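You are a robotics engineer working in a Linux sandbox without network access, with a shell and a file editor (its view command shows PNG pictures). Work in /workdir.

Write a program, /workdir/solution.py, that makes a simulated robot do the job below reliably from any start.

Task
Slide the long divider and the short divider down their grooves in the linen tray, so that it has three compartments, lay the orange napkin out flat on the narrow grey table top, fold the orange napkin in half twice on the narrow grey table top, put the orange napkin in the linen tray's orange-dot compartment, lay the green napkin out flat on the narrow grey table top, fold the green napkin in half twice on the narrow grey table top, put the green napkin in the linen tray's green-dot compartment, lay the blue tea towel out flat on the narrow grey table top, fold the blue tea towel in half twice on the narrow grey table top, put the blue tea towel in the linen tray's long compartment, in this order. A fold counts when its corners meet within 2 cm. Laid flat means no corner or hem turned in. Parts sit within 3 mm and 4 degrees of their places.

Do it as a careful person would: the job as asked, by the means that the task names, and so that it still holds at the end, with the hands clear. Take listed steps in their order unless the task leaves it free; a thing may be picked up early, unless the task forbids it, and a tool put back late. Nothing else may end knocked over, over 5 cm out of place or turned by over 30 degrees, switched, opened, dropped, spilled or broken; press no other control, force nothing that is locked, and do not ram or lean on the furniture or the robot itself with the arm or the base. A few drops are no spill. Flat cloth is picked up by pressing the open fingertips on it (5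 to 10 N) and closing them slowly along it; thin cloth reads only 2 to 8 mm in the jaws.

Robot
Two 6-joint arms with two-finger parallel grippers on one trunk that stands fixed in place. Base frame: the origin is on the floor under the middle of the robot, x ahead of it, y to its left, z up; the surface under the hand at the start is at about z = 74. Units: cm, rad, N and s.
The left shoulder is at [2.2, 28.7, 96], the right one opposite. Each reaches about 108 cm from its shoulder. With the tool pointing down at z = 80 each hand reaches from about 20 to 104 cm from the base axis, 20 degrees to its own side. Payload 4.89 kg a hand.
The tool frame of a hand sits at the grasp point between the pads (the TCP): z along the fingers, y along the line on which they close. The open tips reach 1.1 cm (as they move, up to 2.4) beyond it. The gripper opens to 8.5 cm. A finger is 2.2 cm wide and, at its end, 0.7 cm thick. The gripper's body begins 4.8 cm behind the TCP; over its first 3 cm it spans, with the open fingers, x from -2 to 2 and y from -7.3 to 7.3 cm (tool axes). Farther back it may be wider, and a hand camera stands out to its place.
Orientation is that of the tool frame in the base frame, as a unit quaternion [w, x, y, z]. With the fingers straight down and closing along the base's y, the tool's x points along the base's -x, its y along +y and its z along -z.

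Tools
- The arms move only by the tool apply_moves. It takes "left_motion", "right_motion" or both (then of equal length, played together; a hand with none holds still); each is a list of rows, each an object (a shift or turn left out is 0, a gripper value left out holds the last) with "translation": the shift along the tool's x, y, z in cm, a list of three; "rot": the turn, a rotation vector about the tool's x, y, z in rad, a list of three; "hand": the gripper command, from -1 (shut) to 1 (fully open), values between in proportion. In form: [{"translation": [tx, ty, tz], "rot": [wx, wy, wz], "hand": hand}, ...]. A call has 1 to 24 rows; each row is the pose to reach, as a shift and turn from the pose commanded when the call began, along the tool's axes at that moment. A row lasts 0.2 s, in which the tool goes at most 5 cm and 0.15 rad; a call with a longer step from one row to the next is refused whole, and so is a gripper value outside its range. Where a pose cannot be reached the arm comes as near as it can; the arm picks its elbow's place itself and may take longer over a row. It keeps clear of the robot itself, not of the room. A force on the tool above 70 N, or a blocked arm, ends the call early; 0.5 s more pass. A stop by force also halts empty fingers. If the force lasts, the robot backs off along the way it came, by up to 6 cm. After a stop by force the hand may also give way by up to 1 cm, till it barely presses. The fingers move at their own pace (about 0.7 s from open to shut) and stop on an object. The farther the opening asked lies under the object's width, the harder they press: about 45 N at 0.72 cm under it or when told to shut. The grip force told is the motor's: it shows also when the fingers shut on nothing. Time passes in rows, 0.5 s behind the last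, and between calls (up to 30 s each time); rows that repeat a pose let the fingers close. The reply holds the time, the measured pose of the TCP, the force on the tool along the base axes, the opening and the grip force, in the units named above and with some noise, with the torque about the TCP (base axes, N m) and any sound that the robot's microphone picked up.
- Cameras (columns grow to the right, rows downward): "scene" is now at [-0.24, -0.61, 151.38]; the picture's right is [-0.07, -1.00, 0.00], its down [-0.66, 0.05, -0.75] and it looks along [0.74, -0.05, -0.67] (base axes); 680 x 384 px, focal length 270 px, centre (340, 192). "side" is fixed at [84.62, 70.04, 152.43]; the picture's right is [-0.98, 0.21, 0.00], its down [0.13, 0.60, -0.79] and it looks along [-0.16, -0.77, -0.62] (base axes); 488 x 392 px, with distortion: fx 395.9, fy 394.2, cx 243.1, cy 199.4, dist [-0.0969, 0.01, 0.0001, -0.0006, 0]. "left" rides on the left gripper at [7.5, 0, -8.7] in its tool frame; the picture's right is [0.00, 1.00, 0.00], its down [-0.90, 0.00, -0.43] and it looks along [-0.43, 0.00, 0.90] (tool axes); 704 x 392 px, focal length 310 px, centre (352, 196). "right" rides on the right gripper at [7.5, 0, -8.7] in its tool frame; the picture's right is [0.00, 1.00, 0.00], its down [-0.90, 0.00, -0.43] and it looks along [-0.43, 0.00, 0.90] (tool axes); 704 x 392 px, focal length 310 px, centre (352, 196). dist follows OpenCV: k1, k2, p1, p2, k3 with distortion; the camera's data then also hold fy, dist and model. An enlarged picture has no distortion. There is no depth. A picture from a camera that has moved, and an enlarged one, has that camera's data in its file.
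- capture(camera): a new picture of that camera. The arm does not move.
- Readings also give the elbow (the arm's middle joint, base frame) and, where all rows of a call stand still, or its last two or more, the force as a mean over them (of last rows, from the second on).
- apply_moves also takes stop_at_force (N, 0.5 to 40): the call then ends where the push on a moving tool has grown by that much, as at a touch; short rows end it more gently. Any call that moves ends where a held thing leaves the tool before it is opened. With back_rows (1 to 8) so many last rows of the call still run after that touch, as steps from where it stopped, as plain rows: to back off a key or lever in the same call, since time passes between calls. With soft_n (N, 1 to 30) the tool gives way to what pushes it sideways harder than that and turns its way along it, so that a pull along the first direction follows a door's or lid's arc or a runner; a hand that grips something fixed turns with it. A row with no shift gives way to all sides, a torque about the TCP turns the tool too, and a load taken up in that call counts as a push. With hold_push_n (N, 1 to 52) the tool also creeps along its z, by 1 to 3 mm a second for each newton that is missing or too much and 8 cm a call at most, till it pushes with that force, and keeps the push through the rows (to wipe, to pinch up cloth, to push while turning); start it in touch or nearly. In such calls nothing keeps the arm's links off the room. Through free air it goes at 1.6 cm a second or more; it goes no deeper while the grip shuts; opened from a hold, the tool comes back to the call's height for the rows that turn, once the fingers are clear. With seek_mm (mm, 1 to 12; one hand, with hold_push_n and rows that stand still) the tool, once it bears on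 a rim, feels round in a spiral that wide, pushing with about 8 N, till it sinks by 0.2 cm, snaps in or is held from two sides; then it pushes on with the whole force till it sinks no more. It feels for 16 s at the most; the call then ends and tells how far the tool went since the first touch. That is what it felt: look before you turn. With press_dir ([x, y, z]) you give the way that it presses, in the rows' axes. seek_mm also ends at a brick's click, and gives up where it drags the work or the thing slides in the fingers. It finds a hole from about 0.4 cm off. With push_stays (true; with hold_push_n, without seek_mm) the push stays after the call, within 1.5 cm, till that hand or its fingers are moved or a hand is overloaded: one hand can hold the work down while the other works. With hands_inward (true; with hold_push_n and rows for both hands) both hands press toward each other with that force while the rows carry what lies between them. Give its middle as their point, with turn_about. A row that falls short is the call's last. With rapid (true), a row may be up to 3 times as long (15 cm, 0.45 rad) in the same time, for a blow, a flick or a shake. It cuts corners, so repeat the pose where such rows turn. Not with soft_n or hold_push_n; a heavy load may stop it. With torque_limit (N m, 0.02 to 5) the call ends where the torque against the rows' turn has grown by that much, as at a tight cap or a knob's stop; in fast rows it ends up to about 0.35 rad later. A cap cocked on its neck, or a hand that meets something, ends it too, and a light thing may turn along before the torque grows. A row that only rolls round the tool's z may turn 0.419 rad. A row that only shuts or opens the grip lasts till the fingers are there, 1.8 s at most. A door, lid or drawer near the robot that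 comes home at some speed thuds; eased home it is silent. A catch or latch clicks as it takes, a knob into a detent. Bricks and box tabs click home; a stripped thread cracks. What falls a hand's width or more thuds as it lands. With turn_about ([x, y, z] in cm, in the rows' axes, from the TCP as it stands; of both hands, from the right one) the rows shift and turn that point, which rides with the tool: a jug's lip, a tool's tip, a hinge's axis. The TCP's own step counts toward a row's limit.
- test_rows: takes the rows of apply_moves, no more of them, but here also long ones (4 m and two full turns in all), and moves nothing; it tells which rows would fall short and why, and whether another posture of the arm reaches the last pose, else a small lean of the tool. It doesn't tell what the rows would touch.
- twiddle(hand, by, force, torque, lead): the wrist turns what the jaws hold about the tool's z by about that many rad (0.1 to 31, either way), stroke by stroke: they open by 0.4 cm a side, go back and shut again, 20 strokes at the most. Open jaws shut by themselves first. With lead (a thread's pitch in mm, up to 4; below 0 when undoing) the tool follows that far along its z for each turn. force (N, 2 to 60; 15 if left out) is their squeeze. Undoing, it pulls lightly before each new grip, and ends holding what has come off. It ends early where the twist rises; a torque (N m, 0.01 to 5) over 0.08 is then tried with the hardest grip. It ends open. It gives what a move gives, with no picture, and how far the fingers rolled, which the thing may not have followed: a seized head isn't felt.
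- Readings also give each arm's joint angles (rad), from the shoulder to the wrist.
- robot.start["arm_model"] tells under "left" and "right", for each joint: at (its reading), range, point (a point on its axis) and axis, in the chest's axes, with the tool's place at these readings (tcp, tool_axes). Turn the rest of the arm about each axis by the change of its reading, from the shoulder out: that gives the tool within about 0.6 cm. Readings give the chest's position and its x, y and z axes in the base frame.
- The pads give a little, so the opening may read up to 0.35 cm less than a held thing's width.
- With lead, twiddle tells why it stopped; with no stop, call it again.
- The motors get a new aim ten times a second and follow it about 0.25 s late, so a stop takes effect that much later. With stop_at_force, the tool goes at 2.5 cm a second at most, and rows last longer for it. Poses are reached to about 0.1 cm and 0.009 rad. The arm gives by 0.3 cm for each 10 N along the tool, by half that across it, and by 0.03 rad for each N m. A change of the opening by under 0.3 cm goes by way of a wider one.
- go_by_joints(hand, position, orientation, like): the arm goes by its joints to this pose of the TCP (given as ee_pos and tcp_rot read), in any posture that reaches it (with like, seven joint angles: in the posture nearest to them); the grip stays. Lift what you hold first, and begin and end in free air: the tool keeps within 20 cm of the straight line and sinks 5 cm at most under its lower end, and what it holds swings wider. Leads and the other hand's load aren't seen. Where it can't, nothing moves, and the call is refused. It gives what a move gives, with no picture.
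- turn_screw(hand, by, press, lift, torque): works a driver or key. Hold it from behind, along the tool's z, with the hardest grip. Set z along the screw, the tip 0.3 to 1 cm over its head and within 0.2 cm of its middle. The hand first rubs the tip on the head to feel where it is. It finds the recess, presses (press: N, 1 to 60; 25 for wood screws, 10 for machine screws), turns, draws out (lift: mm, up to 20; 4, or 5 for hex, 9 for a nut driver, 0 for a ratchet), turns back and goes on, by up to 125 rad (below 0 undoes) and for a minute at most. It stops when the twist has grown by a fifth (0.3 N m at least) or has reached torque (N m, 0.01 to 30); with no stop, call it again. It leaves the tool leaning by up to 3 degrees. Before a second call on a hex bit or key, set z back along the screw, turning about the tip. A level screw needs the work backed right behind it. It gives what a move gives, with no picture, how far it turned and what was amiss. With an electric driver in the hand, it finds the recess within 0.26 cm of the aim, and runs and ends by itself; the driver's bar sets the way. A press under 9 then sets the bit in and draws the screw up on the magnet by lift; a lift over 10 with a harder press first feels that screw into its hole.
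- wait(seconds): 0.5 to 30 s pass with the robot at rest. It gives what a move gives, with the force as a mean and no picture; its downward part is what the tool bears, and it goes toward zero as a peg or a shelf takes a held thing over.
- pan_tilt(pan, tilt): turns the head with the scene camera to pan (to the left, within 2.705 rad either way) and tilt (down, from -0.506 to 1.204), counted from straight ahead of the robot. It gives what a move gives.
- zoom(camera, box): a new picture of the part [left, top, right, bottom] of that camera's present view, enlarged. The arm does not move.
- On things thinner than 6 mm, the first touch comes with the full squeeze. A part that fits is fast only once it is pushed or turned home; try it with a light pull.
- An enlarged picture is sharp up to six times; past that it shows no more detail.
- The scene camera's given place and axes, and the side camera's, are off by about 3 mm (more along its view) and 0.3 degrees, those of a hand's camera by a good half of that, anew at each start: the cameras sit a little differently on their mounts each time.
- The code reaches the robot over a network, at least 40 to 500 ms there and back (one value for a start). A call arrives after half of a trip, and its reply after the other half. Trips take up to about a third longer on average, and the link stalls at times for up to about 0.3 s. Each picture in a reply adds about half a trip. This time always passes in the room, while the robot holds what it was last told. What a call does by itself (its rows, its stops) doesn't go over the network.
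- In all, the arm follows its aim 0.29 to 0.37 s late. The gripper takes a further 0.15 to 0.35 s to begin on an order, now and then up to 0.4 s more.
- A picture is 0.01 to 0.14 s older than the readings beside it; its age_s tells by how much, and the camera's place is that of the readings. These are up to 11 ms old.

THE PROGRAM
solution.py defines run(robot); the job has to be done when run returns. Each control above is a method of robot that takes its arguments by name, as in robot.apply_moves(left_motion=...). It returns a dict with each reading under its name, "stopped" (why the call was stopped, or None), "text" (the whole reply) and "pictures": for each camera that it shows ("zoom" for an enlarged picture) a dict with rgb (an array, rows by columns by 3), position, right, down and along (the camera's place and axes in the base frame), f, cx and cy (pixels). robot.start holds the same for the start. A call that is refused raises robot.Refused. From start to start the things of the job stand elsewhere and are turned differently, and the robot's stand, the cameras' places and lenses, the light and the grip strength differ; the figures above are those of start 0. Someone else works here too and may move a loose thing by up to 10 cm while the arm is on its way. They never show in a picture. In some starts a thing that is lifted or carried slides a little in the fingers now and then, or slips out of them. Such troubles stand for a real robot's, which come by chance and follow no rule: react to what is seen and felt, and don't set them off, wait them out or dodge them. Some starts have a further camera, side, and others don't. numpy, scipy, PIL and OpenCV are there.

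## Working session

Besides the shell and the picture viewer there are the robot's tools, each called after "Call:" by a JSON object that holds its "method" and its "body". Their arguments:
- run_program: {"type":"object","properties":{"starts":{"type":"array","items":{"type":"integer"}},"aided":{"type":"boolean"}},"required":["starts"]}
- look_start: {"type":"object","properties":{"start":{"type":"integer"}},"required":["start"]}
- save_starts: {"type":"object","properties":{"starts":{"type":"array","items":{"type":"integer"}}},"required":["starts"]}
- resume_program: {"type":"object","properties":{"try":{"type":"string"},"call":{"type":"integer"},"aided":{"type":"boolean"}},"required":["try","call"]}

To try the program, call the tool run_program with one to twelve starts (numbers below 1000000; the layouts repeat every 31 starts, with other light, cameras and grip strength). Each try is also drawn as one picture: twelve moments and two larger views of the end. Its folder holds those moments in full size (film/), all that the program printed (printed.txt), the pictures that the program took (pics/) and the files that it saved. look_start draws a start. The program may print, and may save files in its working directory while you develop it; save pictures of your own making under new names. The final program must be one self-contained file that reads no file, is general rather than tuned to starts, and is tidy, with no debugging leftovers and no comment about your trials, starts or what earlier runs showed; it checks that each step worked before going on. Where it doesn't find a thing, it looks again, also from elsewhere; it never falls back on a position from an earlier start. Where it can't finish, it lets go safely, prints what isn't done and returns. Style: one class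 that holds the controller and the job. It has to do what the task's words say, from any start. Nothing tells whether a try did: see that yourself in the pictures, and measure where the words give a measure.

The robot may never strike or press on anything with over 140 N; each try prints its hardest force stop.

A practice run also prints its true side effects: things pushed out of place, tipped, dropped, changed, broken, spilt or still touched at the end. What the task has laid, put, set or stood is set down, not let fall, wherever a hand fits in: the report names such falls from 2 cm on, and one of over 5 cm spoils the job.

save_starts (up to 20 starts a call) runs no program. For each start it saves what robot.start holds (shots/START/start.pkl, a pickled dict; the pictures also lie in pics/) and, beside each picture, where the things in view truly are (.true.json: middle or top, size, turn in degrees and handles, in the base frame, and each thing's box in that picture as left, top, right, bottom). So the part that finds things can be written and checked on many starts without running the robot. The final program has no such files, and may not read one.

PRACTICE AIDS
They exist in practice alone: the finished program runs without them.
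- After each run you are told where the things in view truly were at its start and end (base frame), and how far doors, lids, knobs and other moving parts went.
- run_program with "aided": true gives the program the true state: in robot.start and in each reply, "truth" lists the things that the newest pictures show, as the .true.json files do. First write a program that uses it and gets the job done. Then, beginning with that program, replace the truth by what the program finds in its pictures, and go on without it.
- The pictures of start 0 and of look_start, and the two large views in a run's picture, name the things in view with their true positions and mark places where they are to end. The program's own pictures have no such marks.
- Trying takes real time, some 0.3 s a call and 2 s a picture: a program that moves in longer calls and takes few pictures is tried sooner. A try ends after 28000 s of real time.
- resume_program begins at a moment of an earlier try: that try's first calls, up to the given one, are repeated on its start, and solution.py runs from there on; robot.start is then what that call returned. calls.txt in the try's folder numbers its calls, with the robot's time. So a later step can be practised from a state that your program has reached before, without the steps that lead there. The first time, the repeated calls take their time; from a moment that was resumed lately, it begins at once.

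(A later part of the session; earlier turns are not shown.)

```bash
cd /workdir; ls; ls src dev; wc -l src/*.py; cat build.sh; cat dev/brief.sh
```

```text
build.sh
dev
old
pics
runs
shots
solution.py
src
start0
dev:
brief.sh
colors.py
fake.py
lib.py
m1.png
m2.png
mont.py
px.py
smoke.py
smoke2.py
survey.py
t.py
t_ribs.py
t_rigid.py

src:
a_head.py
a_view.py
a_xcloth.py
b_motion.py
base0.py
base1.py
c_rigid.py
d_cloth.py
e1.py
e10.py
e11.py
e12.py
e13.py
e14.py
e15.py
e16.py
e17.py
e2.py
e3.py
e4.py
e5.py
e6.py
e7.py
e8.py
e9.py
z_dev.py
   199 src/a_head.py
   202 src/a_view.py
   187 src/a_xcloth.py
   165 src/b_motion.py
    68 src/base0.py
   141 src/base1.py
   254 src/c_rigid.py
   379 src/d_cloth.py
    24 src/e1.py
    67 src/e10.py
    36 src/e11.py
    89 src/e12.py
    21 src/e13.py
    15 src/e14.py
    16 src/e15.py
    42 src/e16.py
    42 src/e17.py
    32 src/e2.py
    74 src/e3.py
    19 src/e4.py
    18 src/e5.py
    93 src/e6.py
   121 src/e7.py
   114 src/e8.py
    35 src/e9.py
    85 src/z_dev.py
  2538 total
#!/bin/bash
cd /workdir; cat src/a_head.py src/a_view.py $(ls src/a_x*.py 2>/dev/null) src/b_motion.py src/c_rigid.py $(ls src/d_*.py 2>/dev/null) src/z_dev.py src/$1.py > solution.py; python3 -c "import ast;ast.parse(open('solution.py').read())"
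#!/bin/bash
# brief.sh run starts...
r=$1; shift
for k in "$@"; do echo "== $k $(head -1 runs/${r}_start$k/log.txt | cut -d' ' -f13-)"; sed -n '/area/,$p' runs/${r}_start$k/log.txt | grep -v "^    \|^  File\| pinch \| slid \| lay \|stretched" | sed 's/^ *//; s/  */ /g; s/, /,/g' | sed -E 's/^([0-9]+)\.[0-9] [0-9]+ c[0-9]+ /\1 /; s/(STATE.*\]) \[\[.*/\1/; s/ sides.*//; s/\(the readings.*//; s/; the commanded.*//' | cut -c1-200; done
```

```bash
cd /workdir; cat src/d_cloth.py
```

```text
    # ------------------------------------------------------------ handling cloth

    def view_cloth(self, cloth, y):
        """The shape of a cloth that lies near this y."""
        y = np.clip(y, -25, 15)
        self.travel(OPEN, **{hand: self.viewpoint(hand, (79, y + 13 * SIDE[hand]), 47, 0, 0.4) for hand in HANDS})
        return Shape([self.look(hand) for hand in HANDS], cloth.colour, beyond(self.tray, TRAY_SIZE, MAP) > 0.8)

    def holding(self):
        """The hands that have something thin in their fingers."""
        return [hand for hand in HANDS if 0.07 < self.gap(hand) < 2.4]

    def step_aside(self, hand):
        self.travel(OPEN, **{hand: shifted(REST[hand], dy=12 * SIDE[hand])})

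    def pinch(self, grasps, gap=PINCH_GAP):
        """Presses the open fingers down at these poses and closes them along the cloth."""
        low = {hand: shifted(grasp, dz=0.8 - tip_rise(gap)) for hand, grasp in grasps.items()}
        self.travel(gap, **{hand: shifted(near, dz=2.5) for hand, near in low.items()})
        self.play(self.plan({hand: [near] for hand, near in low.items()}, 10))
        if self.play({hand: ([near] * 6, [gap] * 5 + [0]) for hand, near in low.items()}, hold_push_n=7):
            self.set_gap(0, *grasps)
        self.show("pinch", *grasps)

    def slide(self, spots, places):
        """Presses shut finger tips on spots of a cloth, given in its frame, and takes it through places."""
        places = np.array(places)
        run = np.concatenate([[0], np.cumsum(norm(np.diff(places[:, :2], axis=0)) + 14 * abs(np.diff(places[:, 2])) + 0.01)])
        marks = np.concatenate([np.zeros(3), np.linspace(0, run[-1], min(int(run[-1] / 1.4) + 3, 21))])
        path = np.stack([np.interp(marks, run, column) for column in places.T], -1)
        turns = path[:, 2] - path[[0, -1], 2].mean()
        lean = 0.25 * (np.ptp(turns) > 0.7)
        routes = {hand: within_reach(hand, [pose(placed(place, spot), TABLE_Z + 0.8, turn - 0.4 * SIDE[hand], (0, -lean * SIDE[hand]))
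                                            for place, turn in zip(path, turns)]) for hand, spot in spots.items()}
        self.travel(0, **{hand: route[0] for hand, route in routes.items()})
        self.play({hand: (route, [None] * len(route)) for hand, route in routes.items()}, hold_push_n=4)
        self.show("slid", *spots)

    def move_heap(self, hand, shape, goal, floor=TABLE_Z):
        grasp = within_reach(hand, pose(shape.centre, TABLE_Z + 0.3, arm_bearing(hand, shape.centre)))
        self.move(**{hand: [(shifted(grasp, dz=10), 6), shifted(grasp, dz=2.5)]})
        self.feel(hand, grasp, 5)
        self.set_gap(0, hand)
        put = pose(goal, floor + 3, arm_bearing(hand, np.array(goal)))
        self.move(**{hand: [shifted(grasp, dz=24), shifted(put, dz=21), put]})
        self.set_gap(6, hand)
        self.rise(90, hand)

    def bring_forward(self, cloth, corners, y):
        """Slides a cloth till the edge between its second and third corners juts out over the
        table's front. Returns its corners then: far left, near left, near right, far right."""
        for _ in range(3):
            near, sides = corners[1:3], norm(corners[[0, 3]] - corners[1:3])
            width, length = norm(near[0] - near[1]), sides.mean()
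            if width > 20:
                centre, turn = 5.0, bearing(near[0] - near[1]) - np.pi / 2
                spots = {hand: (0, SIDE[hand] * (width / 2 - 2.2)) for hand in HANDS}
            else:
                turn = bearing((corners[[0, 3]] - near).sum(0))
                if length > 25:
                    centre, reach = length / 2, 0.33 * length
                    fore = "left" if turn < -0.7 or (turn < 0.7 and y < 0) else "right"
                    spots = {fore: (-reach, 0), OTHER[fore]: (reach, 0)}
                else:
                    centre, spots = 5.0, {"right": (0, 0)}
                    self.step_aside("left")
            places = [np.append(near.mean(0) + centre * heading(turn), wrap(turn)), (HEM_X + centre, y, 0)]
            if abs(wrap(turn)) > 0.7:
                places.insert(1, (max(HEM_X + 0.6 + np.hypot(width, length) / 2, places[1][0]), y, 0))
            self.slide(spots, places)
            self.tag = "forward"; shape = self.view_cloth(cloth, y); self.tag = ""
            corners = shape.cloth_corners()
            self.note("forward", corners, "sides", sides, norm(corners[[0, 3]] - corners[1:3]), self.corners(cloth.name)); self.draw(shape, [])
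            if np.all(abs(corners[1:3, 0] - HEM_X) < 0.85):
                return corners
        raise Trouble(f"the {cloth.name} does not come to the table's edge")

    def grip_edge(self, ys, thickness, toe=0.12):
        """Scoops up what juts out over the table's front at these ys. Returns the hands' poses."""
        def scoop(hand, x, z, gap):
            normal = heading(HEM_PITCH)
            x, z = np.array([x, z]) + normal * gap / 2 + normal[::-1] * [1, -1] * tip_rise(gap)
            return hem_pose(hand, (x, ys[hand]), z, HEM_PITCH, toe=toe)

        gaps = np.linspace(6.5, 0, 11)
        self.travel(6.5, **{hand: scoop(hand, HEM_X - 1.4, TABLE_Z - 2.4, 6.5) for hand in ys})
        self.move(speed=12, **{hand: [scoop(hand, GRIP_X, TABLE_Z - 2.4, 6.5)] for hand in ys})
        self.play({hand: ([scoop(hand, GRIP_X, TABLE_Z + thickness / 2 - gap * 2.4 / 6.5, gap) for gap in gaps], list(gaps))
                   for hand in ys})
        self.grip(*ys)
        self.show("edge", *ys); self.tag = "edge"; self.peek(0, 0, "right"); self.tag = ""
        if len(self.holding()) < len(ys):
            self.set_gap(6.5, *ys)
            self.move(speed=12, **{hand: [scoop(hand, HEM_X - 1.4, TABLE_Z - 2.4, 6.5)] for hand in ys})
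            raise Trouble("the cloth's edge is not in the fingers")
        return {hand: self.where(hand) for hand in ys}

    def let_go(self, depth, thickness):
        """Lets go of a hem with both hands, and smooths down the ends that stood in the jaws."""
        routes = {}
        for hand in HANDS:
            held = self.where(hand)
            onward = heading(held[3] + np.pi / 2)
            onward *= np.sign(onward @ [1, 0.8 * SIDE[hand]]) * min(depth + 1.9, max(TABLE_BACK - 5 - held[0], 0))
            over = shifted(held, *onward, TABLE_Z + thickness + 0.7 - held[2])
            routes[hand] = [over, shifted(over, dz=-0.75), shifted(over, dz=2)]
        self.set_gap(3, *HANDS)
        self.tag = "opened"; self.peek(0, 0, "right"); self.tag = ""
        self.play(self.plan(routes, 5))
        self.tag = "wiped"; self.peek(0, 0, "right"); self.tag = ""

    # ------------------------------------------------------------ laying out flat

    @staticmethod
    def route_is_safe(routes):
        """Whether the hands can go through these poses together."""
        fine = np.linspace(0, 1, 6)[:, None, None]
        poses = {}
        for hand, route in routes.items():
            route = np.array(route)
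            poses[hand] = within_reach(hand, (route[:-1] + fine * np.diff(route, axis=0)).reshape(-1, 6))
            if abs(arm_at(hand, poses[hand]).roll).max() > MAX_ROLL:
                return False
        return arm_clearance(poses["left"], poses["right"], PINCH_GAP).min() > 1

    def plan_lift(self, spots, cloth, y):
        """Routes from pinching two spots to where the cloth hangs between the hands, or None."""
        options = []
        for order in (spots, spots[::-1]):
            grasps = {hand: pinch_pose(hand, spot) for hand, spot in zip(HANDS, order)}
            chord, middle = (grasps["left"] - grasps["right"])[:2], (grasps["left"] + grasps["right"])[:2] / 2
            turn = wrap(np.pi / 2 - bearing(chord))
            if abs(turn) > 2.1 or min(grasp[0] for grasp in grasps.values()) < TABLE_FRONT + 0.4:
                continue
            choices = {hand: [] for hand in HANDS}
            for hand, flip, tilt in product(HANDS, (-np.pi, 0, np.pi), (0, 0.2, -0.2, 0.4, -0.4)):
                grasp = grasps[hand] + [0, 0, 1.1 * abs(tilt), flip, *tilt * heading(grasps[hand][3])]
                route = [grasp, shifted(grasp, dz=9)] + [
                    pose(middle + part * ([TABLE_FRONT + 7, y] - middle)
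                         + SIDE[hand] * heading(bearing(chord) + part * turn) * norm(chord) / 2,
                         TABLE_Z + np.hypot(*cloth.size) * (0.35 + 0.6 * part), grasp[3] + part * turn,
                         (1 - part) * grasp[4:]) for part in (0.5, 1)]
                arm = arm_at(hand, np.array(route))
                if arm.stretch[0] < MAX_STRETCH and abs(arm.roll).max() < MAX_ROLL - 0.15:
                    choices[hand].append((3 * abs(tilt) + 0.1 * abs(arm.roll).mean(), route))
            options += [(abs(turn) + left[0] + right[0], left[1], right[1]) for left, right in product(*choices.values())]
        for _, left, right in sorted(options, key=lambda option: option[0]):
            if arm_clearance(left[0], right[0], PINCH_GAP) > 1 and self.route_is_safe({
                    hand: route + [shifted(route[-1], dx=dx, dz=TABLE_Z + z - route[-1][2]) for dx, z in ((-17, 10), (22, 0))]
                    for hand, route in zip(HANDS, (left, right))}):
                return {"left": left, "right": right}
        return None

    def spread(self, routes, cloth, y):
        """Pinches a cloth with both hands, lifts it, stretches it and lays it out. Returns the
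        direction in which it was drawn, or None if it was not lifted."""
        self.pinch({hand: route[0] for hand, route in routes.items()})
        if len(self.holding()) == 2:
            self.play(self.plan({hand: route[1:2] for hand, route in routes.items()}, 15))
        if len(self.holding()) < 2:
            self.play(self.plan({hand: [shifted(route[0], dz=1)] for hand, route in routes.items()}, 15))
            self.set_gap(PINCH_GAP, *HANDS)
            return None
        self.play(self.plan({hand: route[2:] for hand, route in routes.items()}, 24))
        if len(self.holding()) == 2:
            room = max(np.hypot(*cloth.size) - (self.where("left") - self.where("right"))[1], 0.2) / 2
            taut = self.play(self.plan({hand: [shifted(routes[hand][-1], dy=SIDE[hand] * room)] for hand in HANDS}, 2.2),
                             stop_at_force=2.5)
            self.note("stretched", bool(taut), (self.where("left") - self.where("right"))[1], [self.gap(h) for h in HANDS], [self.force(h)[1] for h in HANDS])
        return self.lay(cloth, y)

    def hanging_length(self, cloth):
        self.tag = "hang"; view = self.look_ahead(); self.tag = ""
        return hanging_length(view, cloth.colour, [self.where(hand) for hand in self.holding()]) or min(cloth.size)

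    def lay(self, cloth, y, length=None):
        """Draws a cloth that hangs between the hands over the table's front edge till it lies on
        the table, and lets go. Returns the direction in which it was drawn, or None."""
        if len(self.holding()) < 2:
            return self.trail(cloth, y)
        hung = {hand: self.where(hand) for hand in HANDS}
        half = (hung["left"][1] - hung["right"][1] - 0.5) / 2
        margin = 2.5 if length else 3.6
        length = length or self.hanging_length(cloth)
        reach = min(ARM_BASE[hand][0] + np.sqrt(98 ** 2 - (y + SIDE[hand] * half - ARM_BASE[hand][1]) ** 2) for hand in HANDS)
        end = min(TABLE_FRONT + margin + length, TABLE_BACK - 6, reach)
        self.note("lay", length, end)
        path = [(TABLE_FRONT - 9, hung["left"][2] - TABLE_Z - 2), (TABLE_FRONT - 9, max(length - 10, 8)),
                (TABLE_FRONT + 0.4 * length, 0.25 * length), (end - 4, 3.2), (end, 1.5)]
        if self.play(self.plan({hand: [pose((x, y + SIDE[hand] * half), TABLE_Z + z, start[3], start[4:]) for x, z in path]
                                for hand, start in hung.items()}, 20)):
            return self.trail(cloth, y)
        self.let_go(2.3, 0.15)
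        return 0.0

    def trail(self, cloth, y):
        """Lays down a cloth that hangs from one hand, drawing it out across the table."""
        if not self.holding():
            return None
        hand = self.holding()[0]
        way, top = SIDE[hand] * 1.05, 0.95 * np.hypot(*cloth.size)
        self.set_gap(PINCH_GAP, OTHER[hand])
        yaw = handy_yaw(hand, (TABLE_FRONT, y), 0)
        now = self.where(hand)
        self.play(self.plan({hand: [shifted(now, dx=max(TABLE_FRONT + 7 - now[0], 0), dz=max(TABLE_Z + top - now[2], 0))],
                             OTHER[hand]: [shifted(self.where(OTHER[hand]), dy=-10 * SIDE[hand], dz=10)]}, 24))
        self.step_aside(OTHER[hand])
        self.play(self.plan({hand: [pose((TABLE_FRONT + 8, y), TABLE_Z + top, yaw)]}, 24))
        if not self.holding():
            return None
        length = self.hanging_length(cloth)
        self.note("trail", hand, length)
        start = np.array([TABLE_FRONT + 8, y - 0.47 * length * np.sin(way)])
        path = [(-2, top), (-2, min(length + 2, top)), (length / 2, 0.45 * length), (length - 2, 3.2), (length + 2, 1.5)]
        self.play(self.plan({hand: [pose(start + run * heading(way), TABLE_Z + z, yaw) for run, z in path]}, 20))
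        self.set_gap(5, hand)
        return way

    def relay(self, cloth, shape, hem, y):
        """Lays a cloth out anew by the corners of this hem, which faces the robot."""
        depth = np.ptp(shape.outline @ heading(bearing(hem[0] - hem[1]) - np.pi / 2))
        far = hem + depth * heading(bearing(hem[0] - hem[1]) - np.pi / 2)
        corners = self.bring_forward(cloth, np.array([far[0], *hem, far[1]]), y)
        grasps = self.grip_edge({hand: corner[1] - HEM_INSET * SIDE[hand] for hand, corner in zip(HANDS, corners[1:3])}, 0.1)
        self.play(self.plan({hand: [hem_pose(hand, (x, grasp[1] - 0.1 * SIDE[hand]), TABLE_Z + z, pitch) for x, z, pitch in (
            (GRIP_X + 0.5, 3, 0.8), (TABLE_FRONT + 7, 14, 0), (TABLE_FRONT + 7, 0.95 * np.hypot(*cloth.size), 0))]
            for hand, grasp in grasps.items()}, 20))
        return self.lay(cloth, y, min(cloth.size) - GRIP_X + HEM_X)

    def lift_anew(self, cloth, shape, way, y, firmly):
        """Lifts a cloth by the best hold in reach and lays it out. Returns the direction, or None."""
        holds = shape.holds(cloth.size, way)
        place, size = shape.box()
        if shape.area > 0.8 * np.prod(cloth.size) and size[0] > size[1] + 6:
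            holds = [hold for hold in holds if abs(unit(hold.spots[0].xy - hold.spots[1].xy)[0]) > 0.9]
        self.draw(shape, holds)
        for hold in holds:
            if (hold.hem is not None and abs(wrap(bearing(hold.hem[0] - hold.hem[1]) - np.pi / 2)) < 0.7
                    and hold.hem[:, 0].min() > HEM_X):
                self.note("clean", hold.score, hold.hem)
                return self.relay(cloth, shape, hold.hem, y)
            routes = self.plan_lift([spot._replace(on_hem=spot.on_hem and not firmly) for spot in hold.spots], cloth, y)
            if routes:
                self.note("hold", hold.score, holds[0].score, [spot.xy for spot in hold.spots], [spot.on_hem for spot in hold.spots])
                return self.spread(routes, cloth, y)
        return self.lift_by(cloth, shape.leading_point((1, 0), 99), y)

    def lift_by(self, cloth, point, y):
        """Lifts a cloth with one hand and lays it out."""
        hand = "left" if point[1] > y else "right"
        self.note("grab", hand, point)
        self.step_aside(OTHER[hand])
        self.pinch({hand: within_reach(hand, pose(point, TABLE_Z, arm_bearing(hand, point)))})
        return self.trail(cloth, y)

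    def draw_in(self, cloth, shape):
        """Slides a cloth that hangs over the table's front on to the table."""
        hand = "left" if shape.centre[1] > -5 else "right"
        shift = min(TABLE_FRONT + 7 - shape.outline[:, 0].min(), TABLE_BACK - 2 - shape.outline[:, 0].max())
        start = shape.leading_point((1, 0))
        self.note("draw in", hand, shift)
        self.step_aside(OTHER[hand])
        self.slide({hand: (0, 0)}, [(*start, 0), (start[0] + shift, start[1], 0)])

    def flatten(self, cloth, y, at):
        """Lifts and lays a cloth till it lies flat with a long hem toward the robot. Returns its shape."""
        way, missed, areas, drawn_in = None, False, [], False
        for attempt in range(16):
            self.tag = "state"; shape = self.view_cloth(cloth, at); self.tag = ""
            at, size = shape.centre[1], shape.box()[1]
            self.note("STATE", attempt, shape.area, size, shape.corner_gaps(), self.corners(cloth.name))
            if shape.is_flat(cloth.size) and size[1] > max(cloth.size) - 2:
                return shape
            self.budget()
            drawn_in = not drawn_in and shape.outline[:, 0].min() < TABLE_FRONT - 0.7 and shape.outline[:, 0].max() < TABLE_BACK - 6
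            if drawn_in:
                self.draw(shape, []); self.last_drawn = None
                self.draw_in(cloth, shape)
                continue
            areas.append(shape.area / np.prod(cloth.size))
            try:
                if len(areas) > 3 and max(areas[-2:]) < min(1.05 * areas[-3], 0.85):
                    self.draw(shape, [])
                    rays = shape.outline - shape.centre
                    tip = rays[(norm(rays) - 0.5 * rays @ heading(way or 0.0)).argmax()]
                    laid, areas = self.lift_by(cloth, shape.leading_point(tip, 2.0), y), []
                else:
                    laid = self.lift_anew(cloth, shape, way, y, missed)
            except Trouble as trouble:
                self.note("TROUBLE", trouble)
                laid = None
            missed = laid is None
            if not missed:
                way, at = laid, y
        raise Trouble(f"the {cloth.name} does not come flat")

    # ------------------------------------------------------------ folding

    def fold(self, cloth, corners, y):
        """Folds the edge between a cloth's second and third corners on to the opposite one."""
        length = norm(corners[[0, 3]] - corners[1:3]).mean()
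        thickness = 0.1 if norm(corners[1] - corners[2]) > 20 else 0.25
        corners = self.bring_forward(cloth, corners, y)
        near, far = corners[1:3], corners[[0, 3]]
        grasps = self.grip_edge({hand: corner[1] - HEM_INSET * SIDE[hand] for hand, corner in zip(HANDS, near)}, thickness)
        tips = np.array([grasps[hand][:2] for hand in HANDS])
        depths, span = np.maximum(tips[:, 0] - near[:, 0], 1.2), tips[0, 1] - tips[1, 1] - 0.2
        depth, top = depths.mean(), length / 2 - depths.mean()

        def toward(far, short, z, pitch=0.0):
            """Both hands' poses `short` cm before where the held corners would lie on the far ones."""
            turn = np.clip(bearing(far[0] - far[1]) - np.pi / 2, -0.15, 0.15)
            return {hand: hem_pose(hand, placed([*far.mean(0), turn], (-depths[k] - short, SIDE[hand] * span / 2)),
                                   TABLE_Z + z, pitch, turn) for k, hand in enumerate(HANDS)}

        def aim(far):
            seen = [find_corner(self.look(hand), cloth.colour, corner, SIDE[hand]) for hand, corner in zip(HANDS, far)]
            self.note("aim", [None if corner is None else corner - old for corner, old in zip(seen, far)])
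            return far if any(corner is None for corner in seen) else np.array(seen)

        reach = min(ARM_BASE[hand][0] + np.sqrt(90 ** 2 - (tip[1] - ARM_BASE[hand][1]) ** 2) for hand, tip in zip(HANDS, tips))
        pull = np.clip(far[:, 0].max() + 1 - reach, 0, far[:, 0].min() - length / 2 - TABLE_FRONT - 3)
        start = [(0.4, 2.4, 0.85), (0.36 * top, 0.45 * top, 0.4)] if pull < 1.5 else [
            (-0.15 * pull, 1 + 0.15 * pull, 0.95), (-0.8 * pull, 1.5 + 0.52 * pull, 0.7), (-0.5 * pull + 0.15 * top, 0.65 * top, 0.3)]
        far = far - [pull * (pull >= 1.5), 0]
        apex = toward(far, top - 0.5, top - 0.8)
        self.note("fold", length, depths, span, pull)
        self.move(speed=14, **{hand: [hem_pose(hand, (tip[0] + dx, tip[1] - 0.1 * SIDE[hand]), TABLE_Z + z, pitch)
                                      for dx, z, pitch in start] + [apex[hand]] for hand, tip in zip(HANDS, tips)})
        self.tag = "apex"; far = aim(far)
        self.move(speed=14, **{hand: [toward(far, 0.7 * top, 0.7 * top + 0.3)[hand], toward(far, 3.5, 4.3)[hand]] for hand in HANDS})
        self.tag = "over"; far = aim(far)
        self.move(speed=8, **{hand: [goal] for hand, goal in toward(far, 0.6, 1.3 + 2 * thickness).items()})
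        self.show("folded", *HANDS)
        self.let_go(depth, 2 * thickness + 0.1)
        self.tag = "fold"; shape = self.view_cloth(cloth, y); self.tag = ""
        self.note("FOLD", "expected", length / 2, norm(near[0] - near[1]), shape.area, *shape.box(), shape.corner_gaps(), self.corners(cloth.name))
        self.draw(shape, []); self.inspect(shape)
        return shape

    # ------------------------------------------------------------ stowing

    def stowing_route(self, cloth, length, toe):
        """The right hand's poses from where a folded cloth hangs over its compartment to where it lies in it."""
        oblong = cloth.size[0] < cloth.size[1]
        turn = -0.7 + wrap(self.tray[2] + np.pi / 2 + 0.7, np.pi) if oblong else wrap(self.tray[2], np.pi / 2)
        place = np.append(placed(self.tray, cloth.compartment), turn)
        held = length - GRIP_X + HEM_X
        last = -length / 2 + GRIP_X - HEM_X + 0.7 - 3.0 * oblong
        return np.array([hem_pose("right", placed(place, (last + run, 0)), TRAY_FLOOR_Z + z, 0.15, turn, toe) for run, z in (
            (held - 1.2, held + 8), (held - 1.2, held + 1.2), (held / 2, held / 2 + 1.8), (2.2, 3.8), (0, 1.7))])

    def stow(self, cloth, shape, y):
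        """Carries a twice folded cloth to its compartment and lays it in."""
        corners = shape.cloth_corners()
        length = norm(corners[[0, 3]] - corners[1:3]).mean()
        middle = self.bring_forward(cloth, corners, y)[1:3, 1].mean()
        self.step_aside("left")
        toe = next((toe for toe in (0, 0.1, 0.2) if arm_at("right", self.stowing_route(cloth, length, toe)[2:]).stretch.max() < MAX_STRETCH), 0.3)
        toe *= abs(self.stowing_route(cloth, length, 0)[0, 3] - np.pi / 2) > 0.9
        self.grip_edge({"right": middle}, 0.6, toe)
        route = self.stowing_route(cloth, length, toe)
        self.move(speed=14, right=[hem_pose("right", (GRIP_X + run, middle), TABLE_Z + z, pitch, toe=toe) for run, z, pitch in (
            (0.3, 2.4, 0.9), (0.6 * length, 0.8 * length, 0.2), (0.7 * length, length + 7, 0.15))])
        self.tag = "lifted"; self.peek(self.where("right")[:3] - [0, 0, 6], 13)
        self.move(speed=18, right=[route[0]])
        self.tag = "overtray"; self.locate_tray(self.look("right"))
        route = self.stowing_route(cloth, length, toe)
        self.move(speed=8, right=list(route[:3]))
        self.tag = "half"; self.peek(0, 0, "right")
        self.move(speed=8, right=list(route[3:]))
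        self.tag = "laid"; self.peek(0, 0, "right"); self.show("stowed", "right")
        self.set_gap(2.4, "right")
        self.move(speed=10, right=[shifted(self.where("right"), dz=7)])
        self.tag = "intray"
        view = self.look_at("right", placed(self.tray, cloth.compartment), 30, 0, 0.15)
        self.zoom_at(view, "right", at_height(placed(self.tray, cloth.compartment), TRAY_FLOOR_Z), max(cloth.size) * 0.33); self.tag = ""
        self.note("STOWED", self.corners(cloth.name))
```

```bash
cd /workdir; cat src/a_head.py src/a_view.py
```

```text
"""Fits the dividers into the linen tray, then flattens, folds and stows three cloths.

Lengths are in cm and angles in rad, in the robot's base frame. A hand's pose is the array
[x, y, z, yaw, lean_x, lean_y]: the place of the shut finger tips, the turn about the vertical,
and the way and angle by which the fingers lean from straight down.
"""
from collections import namedtuple
from itertools import combinations, product

import cv2
import numpy as np
from scipy import ndimage
from scipy.optimize import least_squares
from scipy.spatial.transform import Rotation

HANDS = ("left", "right")
SIDE = {"left": 1, "right": -1}
OTHER = {"left": "right", "right": "left"}

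TABLE_Z = 74.0
TIP = 2.4                     # from the TCP to the shut finger tips
OPEN = 8.5
TOOL_DOWN = np.diag([-1.0, 1.0, -1.0])
CAMERA_AT = np.array([7.5, 0.0, -8.7])
ARM_BASE = {hand: np.array([6.0, 42.0 * SIDE[hand], 96.0]) for hand in HANDS}
UPPER_ARM, FOREARM, WRIST_OFFSET, WRIST_LINK, HAND_LENGTH = 42.5, 39.2, 13.4, 10.0, 26.6
MAX_STRETCH = 79.5            # from the shoulder to the end of the forearm
MAX_ROLL = 2.85               # of the last joint
REST = {hand: np.array([50.0, 32.0 * SIDE[hand], 105.0, 0, 0, 0]) for hand in HANDS}

TRAY_SIZE, TRAY_FLOOR_Z, TRAY_RIM_Z = (38.0, 36.8), 74.6, 79.0
DOTS = {"orange": (-9.45, 8.95), "green": (-9.45, -8.95)}        # in the tray's frame
STAND_SIZE, STAND_FLOOR_Z = (5.4, 15.0), 74.5
DIVIDER_HEIGHT, DIVIDER_CHAMFER, DIVIDER_GRIP = 4.8, 0.45, 3.2
DIVIDER_TOP_Z = STAND_FLOOR_Z + DIVIDER_HEIGHT
# seat and rest, a place for a new grip, are in the tray's frame; it looks alike when turned by period
Divider = namedtuple("Divider", "name size ribbed period seat rest")
DIVIDERS = (Divider("long divider", (0.6, 35.0), True, 2 * np.pi, (-0.4, 0, 0), (0, 0, 0.55)),
            Divider("short divider", (0.6, 17.3), False, np.pi, (-9.45, 0, np.pi / 2), (6, 0, 0)))
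Cloth = namedtuple("Cloth", "name colour size compartment")        # compartment: in the tray's frame
CLOTHS = (Cloth("orange napkin", "orange", (27.6, 27.6), DOTS["orange"]),
          Cloth("green napkin", "green", (27.6, 27.6), DOTS["green"]),
          Cloth("blue tea towel", "blue", (29.9, 43.6), (9.05, 0.0)))
TABLE_FRONT, TABLE_BACK = 60.0, 106.5
PINCH_GAP, PINCH_DEPTH = 4.5, 2.8     # the opening, and how much of a cloth's edge it takes
HEM_X, GRIP_X = TABLE_FRONT - 2.5, TABLE_FRONT - 0.5       # a hem juts out, and is gripped there
HEM_PITCH, HEM_INSET = 1.08, 1.3


class Trouble(Exception):
    """A step did not work out."""


# ---------------------------------------------------------------- geometry

def wrap(angle, period=2 * np.pi):
    return (angle + period / 2) % period - period / 2


def norm(vector):
    return np.linalg.norm(vector, axis=-1)


def unit(vector):
    vector = np.asarray(vector, float)
    return vector / np.maximum(norm(vector), 1e-9)[..., None]


def heading(angle):
    return np.array([np.cos(angle), np.sin(angle)])


def bearing(vector):
    return np.arctan2(vector[..., 1], vector[..., 0])


def cross2(a, b):
    return a[..., 0] * b[..., 1] - a[..., 1] * b[..., 0]


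def at_height(points, z):
    points = np.asarray(points, float)[..., :2]
    return np.concatenate([points, np.broadcast_to(z, points.shape[:-1])[..., None]], -1)


def placed(place, points):
    """Points given in the frame of a thing at place = (x, y, yaw), in the base frame."""
    points = np.array(points, float)
    c, s = heading(place[2])
    points[..., :2] = points[..., :2] @ np.array([[c, s], [-s, c]]) + place[:2]
    return points


def compose(place, inner):
    """The place in the base frame of a thing whose place is `inner` in another thing's frame."""
    return np.append(placed(place, inner[:2]), place[2] + inner[2])


def rectangle(length, width):
    return np.array([[1, 1], [-1, 1], [-1, -1], [1, -1]]) * [length / 2, width / 2]


def pose(xy, z, yaw=0.0, lean=(0.0, 0.0)):
    return np.array([xy[0], xy[1], z, yaw, lean[0], lean[1]], float)


def shifted(poses, dx=0.0, dy=0.0, dz=0.0):
    return poses + np.array([dx, dy, dz, 0, 0, 0])


def tool_axes(poses):
    """Rotation matrices of the tool frame."""
    poses = np.asarray(poses, float)
    zero = np.zeros_like(poses[..., 0])
    lean = Rotation.from_rotvec(np.stack([poses[..., 5], -poses[..., 4], zero], -1))
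    turn = Rotation.from_rotvec(np.stack([zero, zero, poses[..., 3]], -1))
    return (lean * turn).as_matrix() @ TOOL_DOWN


def pose_of(hand, tcp, axes):
    """The pose of a hand whose tool frame has this origin and these axes."""
    along = axes[:, 2]
    lean = unit(along[:2]) * np.arctan2(norm(along[:2]), -along[2])
    turn = Rotation.from_rotvec([-lean[1], lean[0], 0]).as_matrix() @ axes @ TOOL_DOWN
    tips = tcp + TIP * along
    outward = arm_bearing(hand, tips - HAND_LENGTH * along)
    return pose(tips, tips[2], outward + wrap(bearing(turn[:, 0]) - outward), lean)


def arm_bearing(hand, wrist):
    """The direction of the upright plane in which the arm lies with its wrist there."""
    offset = np.asarray(wrist)[..., :2] - ARM_BASE[hand][:2]
    return bearing(offset) + SIDE[hand] * np.arcsin(np.minimum(1, WRIST_OFFSET / norm(offset)))


Arm = namedtuple("Arm", "axes wrist link outward sideways stretch roll")


def arm_at(hand, poses):
    """How the arm stands at these poses."""
    axes = tool_axes(poses)
    wrist = poses[..., :3] - HAND_LENGTH * axes[..., 2]
    angle = arm_bearing(hand, wrist)
    outward = at_height(np.moveaxis(heading(angle), 0, -1), 0.0)
    sideways = np.cross([0, 0, 1], outward)
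    link = unit(np.cross(axes[..., 2], sideways))
    end = wrist - WRIST_LINK * link - ARM_BASE[hand]
    stretch = np.hypot((end * outward).sum(-1), end[..., 2])
    roll = np.arctan2((link * axes[..., 1]).sum(-1), -(link * axes[..., 0]).sum(-1))
    rough = angle - poses[..., 3]
    return Arm(axes, wrist, link, outward, sideways * SIDE[hand], stretch, rough + wrap(roll - rough))


def within_reach(hand, poses):
    """These poses, with the fingers leaning outward wherever the arm would fall short."""
    poses = np.array(poses, float)
    for _ in range(12):
        excess = np.maximum(arm_at(hand, poses).stretch - MAX_STRETCH, 0)
        if np.all(excess < 0.1):
            break
        away = unit(poses[..., :2] - ARM_BASE[hand][:2])
        poses[..., 4:] += away * np.minimum(excess / 25, 0.2)[..., None]
    return poses


def handy_yaw(hand, xy, yaw, period=2 * np.pi):
    """The equivalent of this yaw that rolls the wrist least."""
    outward = arm_bearing(hand, xy)
    return outward + wrap(yaw - outward, period)


def arm_spheres(hand, poses, gap):
    """Centres and radii of spheres that cover the hand, the wrist and the forearm."""
    arm = arm_at(hand, poses)
    parts = [(7.5, 0, -11.1, 2.7), (4.5, 0, -14, 2.0), (0, 0, -11.5, 3.8), (0, 0, -15.5, 4.2),
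             (0, 0, -20, 4.3), (0, 0, -25, 5.5), (0, 0, -29, 5.5)]
    for side in (1, -1):
        parts += [(0, side * (gap / 2 + 0.4), -1.3, 1.2), (0, side * (gap / 2 + 1.2), -4.5, 1.5),
                  (0, side * (4.4 + 0.11 * gap), -9, 2.1)]
    parts = np.array(parts)
    centres = poses[..., None, :3] + parts[:, :3] @ np.swapaxes(arm.axes, -1, -2)
    joint = arm.wrist - WRIST_LINK * arm.link
    end = joint + WRIST_OFFSET * arm.sideways
    span = unit(end - ARM_BASE[hand])
    upward = np.cross(span, arm.sideways * SIDE[hand])
    bend = np.arccos(np.clip((arm.stretch ** 2 + FOREARM ** 2 - UPPER_ARM ** 2)
                             / (2 * arm.stretch * FOREARM), -1, 1))[..., None]
    to_elbow = np.sin(bend) * upward - np.cos(bend) * span
    links = [joint + 4 * arm.link, joint - 2 * arm.link, (joint + end) / 2, end]
    links += [end + k * to_elbow for k in (7, 14, 21, 28)]
    return (np.concatenate([centres, np.stack(links, -2)], -2),
            np.concatenate([parts[:, 3], [5.5] * 4, [4.8] * 4]))


def arm_clearance(left, right, gap=OPEN):
    """The least distance between the two arms at these poses."""
    (a, a_radii), (b, b_radii) = arm_spheres("left", left, gap), arm_spheres("right", right, gap)
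    return (norm(a[..., None, :] - b[..., None, :, :]) - a_radii[:, None] - b_radii).min((-1, -2))



# ---------------------------------------------------------------- pictures

COLOURS = {                   # ranges of hue and saturation
    "wood": ((29, 66), (0.24, 0.8)),
    "brown": ((8, 29), (0.22, 0.64)),
    "orange": ((8, 30.5), (0.42, 1.0)),
    "green": ((85, 165), (0.22, 1.0)),
    "blue": ((207, 250), (0.28, 1.0)),
}


def white_balance(rgb):
    """Channel gains that turn the nearly grey parts of a picture grey."""
    pixels = rgb[::3, ::3].reshape(-1, 3).astype(np.float32)
    pixels = pixels[(pixels.min(1) > 50) & (pixels.max(1) < 235)]
    gains = np.ones(3, np.float32)
    for limit in (0.3, 0.12):
        greys = pixels * gains
        greys = greys[greys.min(1) > (1 - limit) * greys.max(1)]
        if len(greys) > 100:
            gains /= np.median(greys / greys.mean(1, keepdims=True), 0)
    return gains


class View:
    """A picture with its camera. `mount` corrects the camera's place (a shift and a turn)."""

    def __init__(self, picture, white, mount):
        self.rgb = picture["rgb"].astype(np.float32) * white / 255
        smooth = cv2.GaussianBlur(self.rgb, (0, 0), 0.7)
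        self.hue, self.saturation, self.value = cv2.split(cv2.cvtColor(smooth, cv2.COLOR_RGB2HSV))
        red, green, blue = cv2.split(smooth)
        self.chroma = np.maximum([red - green, (red + green) / 2 - blue], 0)
        self.focal = picture["f"]
        self.centre = np.array([picture["cx"], picture["cy"]]) - 0.5
        self.told_position = np.array(picture["position"], float)
        self.told_axes = np.array([picture[k] for k in ("right", "down", "along")], float).T
        self.clear = np.ones(self.hue.shape, bool)
        self.correct(mount)

    def correct(self, mount):
        self.position = self.told_position + self.told_axes @ mount[:3]
        self.axes = self.told_axes @ Rotation.from_rotvec(mount[3:]).as_matrix()

    def project(self, points):
        local = (np.asarray(points) - self.position) @ self.axes
        return self.centre + self.focal * local[..., :2] / np.maximum(local[..., 2:], 1e-3)

    def rays(self, pixels):
        return unit(at_height((np.asarray(pixels) - self.centre) / self.focal, 1.0) @ self.axes.T)

    def on_plane(self, pixels, z):
        rays = self.rays(pixels)
        return self.position[:2] + rays[..., :2] * (z - self.position[2]) / np.minimum(rays[..., 2:], -1e-3)

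    def sample(self, image, pixels, outside=0.0):
        coordinates = np.moveaxis(np.asarray(pixels)[..., ::-1], -1, 0)
        return ndimage.map_coordinates(np.asarray(image, np.float32), coordinates, order=1, cval=outside)

    def sees(self, points):
        return self.sample(self.clear, self.project(points)) > 0.5

    def mask(self, colour):
        (hue_from, hue_to), (least, most) = COLOURS[colour]
        if colour == "orange":                          # turns yellowish where it is overexposed
            hue_to = hue_to + 14 * ((self.value > 0.95) & (self.saturation > 0.53))
        return ((self.hue >= hue_from) & (self.hue <= hue_to) & (self.value > 0.08)
                & (self.saturation >= least) & (self.saturation <= most))

    def share(self, colour, points):
        """The share of these points that shows this colour."""
        return self.sample(self.mask(colour), self.project(points)).mean()

    def hide_fingers(self):
        """Marks where a hand camera's own open fingers cover the picture."""
        rays = (np.stack(np.indices(self.hue.shape)[::-1], -1) - self.centre) / self.focal
        across, down = abs(rays[..., 0]), rays[..., 1]
        self.clear &= (across < 0.33) | (down < np.clip(0.13 + 0.75 * (across - 0.45), 0.13, 0.42))

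    def hide_spheres(self, centres, radii):
        rays = self.rays(np.stack(np.indices(self.hue.shape)[::-1], -1))
        for offset, radius in zip(centres - self.position, radii):
            self.clear &= rays @ offset < np.sqrt(max(offset @ offset - radius ** 2, 0))


# ---------------------------------------------------------------- finding rigid things

CELL = 0.25                   # of the maps of the table
MAP_ORIGIN = np.array([52.0, -110.0])
MAP = np.stack(np.meshgrid(np.arange(240), np.arange(640), indexing="ij"), -1) * CELL + MAP_ORIGIN


def beyond(place, size, points):
    """How far points lie outside a rectangle; below zero inside it."""
    local = placed([0, 0, -place[2]], np.asarray(points)[..., :2] - place[:2])
    return (abs(local) - np.array(size[:2]) / 2).max(-1)


def colour_map(views, colour, z):
    """For each cell of the map, how well the views agree that it has this colour at height z."""
    points = at_height(MAP, z)
    total, count = np.full(MAP.shape[:2], 0.0005), np.full(MAP.shape[:2], 0.001)
    for view in views:
        seen = view.sees(points)
        total += seen * view.sample(view.mask(colour), view.project(points))
        count += seen
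    return (total / count).astype(np.float32)


def match_rectangle(image, size, margin, step):
    """The place where a rectangle stands out best from its surroundings in a map, and how well."""
    half = int((np.hypot(*size[:2]) / 2 + margin + 2) / CELL)
    points = np.stack(np.mgrid[-half:half + 1, -half:half + 1], -1) * CELL
    best = (-np.inf, None)
    for yaw in np.arange(0, np.pi, step):
        distance = beyond(np.array([0, 0, yaw]), size, points)
        inside = (distance < 0.05) & (distance > -3)
        outside = (distance > margin) & (distance < margin + 1.5)
        kernel = (inside / inside.sum() - outside / outside.sum()).astype(np.float32)
        scores = cv2.filter2D(image, -1, kernel, borderType=cv2.BORDER_REPLICATE)
        cell = np.unravel_index(scores.argmax(), scores.shape)
        if scores[cell] > best[0]:
            best = (scores[cell], np.append(MAP[cell], yaw))
    return best[1], best[0]


def box_outline(view, place, size, low, high):
    """Points on the edges that bound a box in a view, and the edges' directions, in its frame."""
    corners = rectangle(*size)
    camera = placed([0, 0, -place[2]], view.position[:2] - place[:2])
    points, directions = [], []
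    for start, end in zip(corners, np.roll(corners, -1, 0)):
        count = max(int(norm(end - start)), 5)
        along = start + np.linspace(0, 1, count + 4)[2:-2, None] * (end - start)
        points.append(at_height(along, high if cross2(end - start, camera - start) > 0 else low))
        directions.append(at_height(np.tile(unit(end - start), (count, 1)), 0.0))
    return np.concatenate(points), np.concatenate(directions)


def find_edges(view, points, directions, reach):
    """The strongest changes of colour within `reach` cm across an anticlockwise outline; a change
    from a woody colour to a paler one counts most. Returns which points have one, its pixels,
    and the outline's normals in the picture."""
    pixels = view.project(points)
    normals = unit(view.project(points + 0.1 * directions) - pixels)[:, ::-1] * [-1, 1]
    scale = view.focal / norm(points - view.position)
    offsets = np.linspace(-1, 1, 61) * (reach * scale[:, None] + 2)
    lines = pixels[:, None] + offsets[..., None] * normals[:, None]
    profiles = np.stack([view.sample(channel, lines, np.nan) for channel in view.chroma], -1)
    changes = np.nan_to_num(np.gradient(profiles, axis=1)) / np.diff(offsets)[:, :1, None]
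    slopes = norm(changes) * np.where(changes @ [1, 0.5] < 0, 1, 0.3)
    peak = slopes.max(1, keepdims=True)
    near = abs(offsets - np.take_along_axis(offsets, slopes.argmax(1)[:, None], 1)) < 2
    weights = np.maximum(slopes - 0.5 * peak, 0) * near + 1e-12
    found = (peak[:, 0] > 0.012) & (view.sample(view.clear, lines).min(1) > 0.5)
    shift = (weights * offsets).sum(1) / weights.sum(1)
    return found, (pixels + shift[:, None] * normals)[found], normals[found]


def fit_box(views, place, size, low, high, reaches, slack=0.02, mount=None):
    """Refines a box's place on its edges in the views, and with it the camera's mount if one is
    given. Its size may be off by about `slack`. Returns place, size and the share of seen edges that fit."""
    def misses(values):
        result = []
        for view, points, pixels, normals in edges:
            if mount is not None:
                view.correct(values[5:])
            model = placed(values, points * [*values[3:5], 1])
            result.append(((view.project(model) - pixels) * normals).sum(1))
        return np.concatenate(result + [(values - expected) / spread[:len(values)]])

    spread = np.array([100, 100, 100, slack, slack, 0.2, 0.2, 0.3, 0.004, 0.004, 0.004])
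    values = np.array([*place, *size, *([] if mount is None else mount)], float)
    expected = np.where(np.arange(len(values)) < 5, values, 0)
    for reach in reaches:
        edges, total = [], 0
        for view in views:
            points, directions = box_outline(view, values, values[3:5], low, high)
            found, pixels, normals = find_edges(view, placed(values, points),
                                                placed([0, 0, values[2]], directions), reach)
            edges.append((view, points[found] / [*values[3:5], 1], pixels, normals))
            total += view.sees(placed(values, points)).sum()
        values = least_squares(misses, values, loss="cauchy", f_scale=0.3 + 3 * reach, x_scale="jac").x
    fitting = (abs(misses(values)[:-len(values)]) < 1.2).sum() / max(total, 20)
    if mount is not None:
        mount[:] = values[5:]
    return values[:3], values[3:5], fitting


def centre_between_ends(view, place, length, z):
    """Measures both ends of a thin strip along its y. Returns its place and its length."""
    ends = []
    for side in (1, -1):
        points = at_height(placed(place, np.linspace([-0.15, length / 2], [0.15, length / 2], 5) * side), z)
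        directions = at_height(np.tile(-side * heading(place[2]), (5, 1)), 0.0)
        found, pixels, _ = find_edges(view, points, directions, 1.3)
        if not found.any():
            return place, 0.0
        ends.append(np.median((view.on_plane(pixels, z) - place[:2]) @ heading(place[2] + np.pi / 2)))
    return compose(place, (0, np.mean(ends), 0)), ends[0] - ends[1]
```

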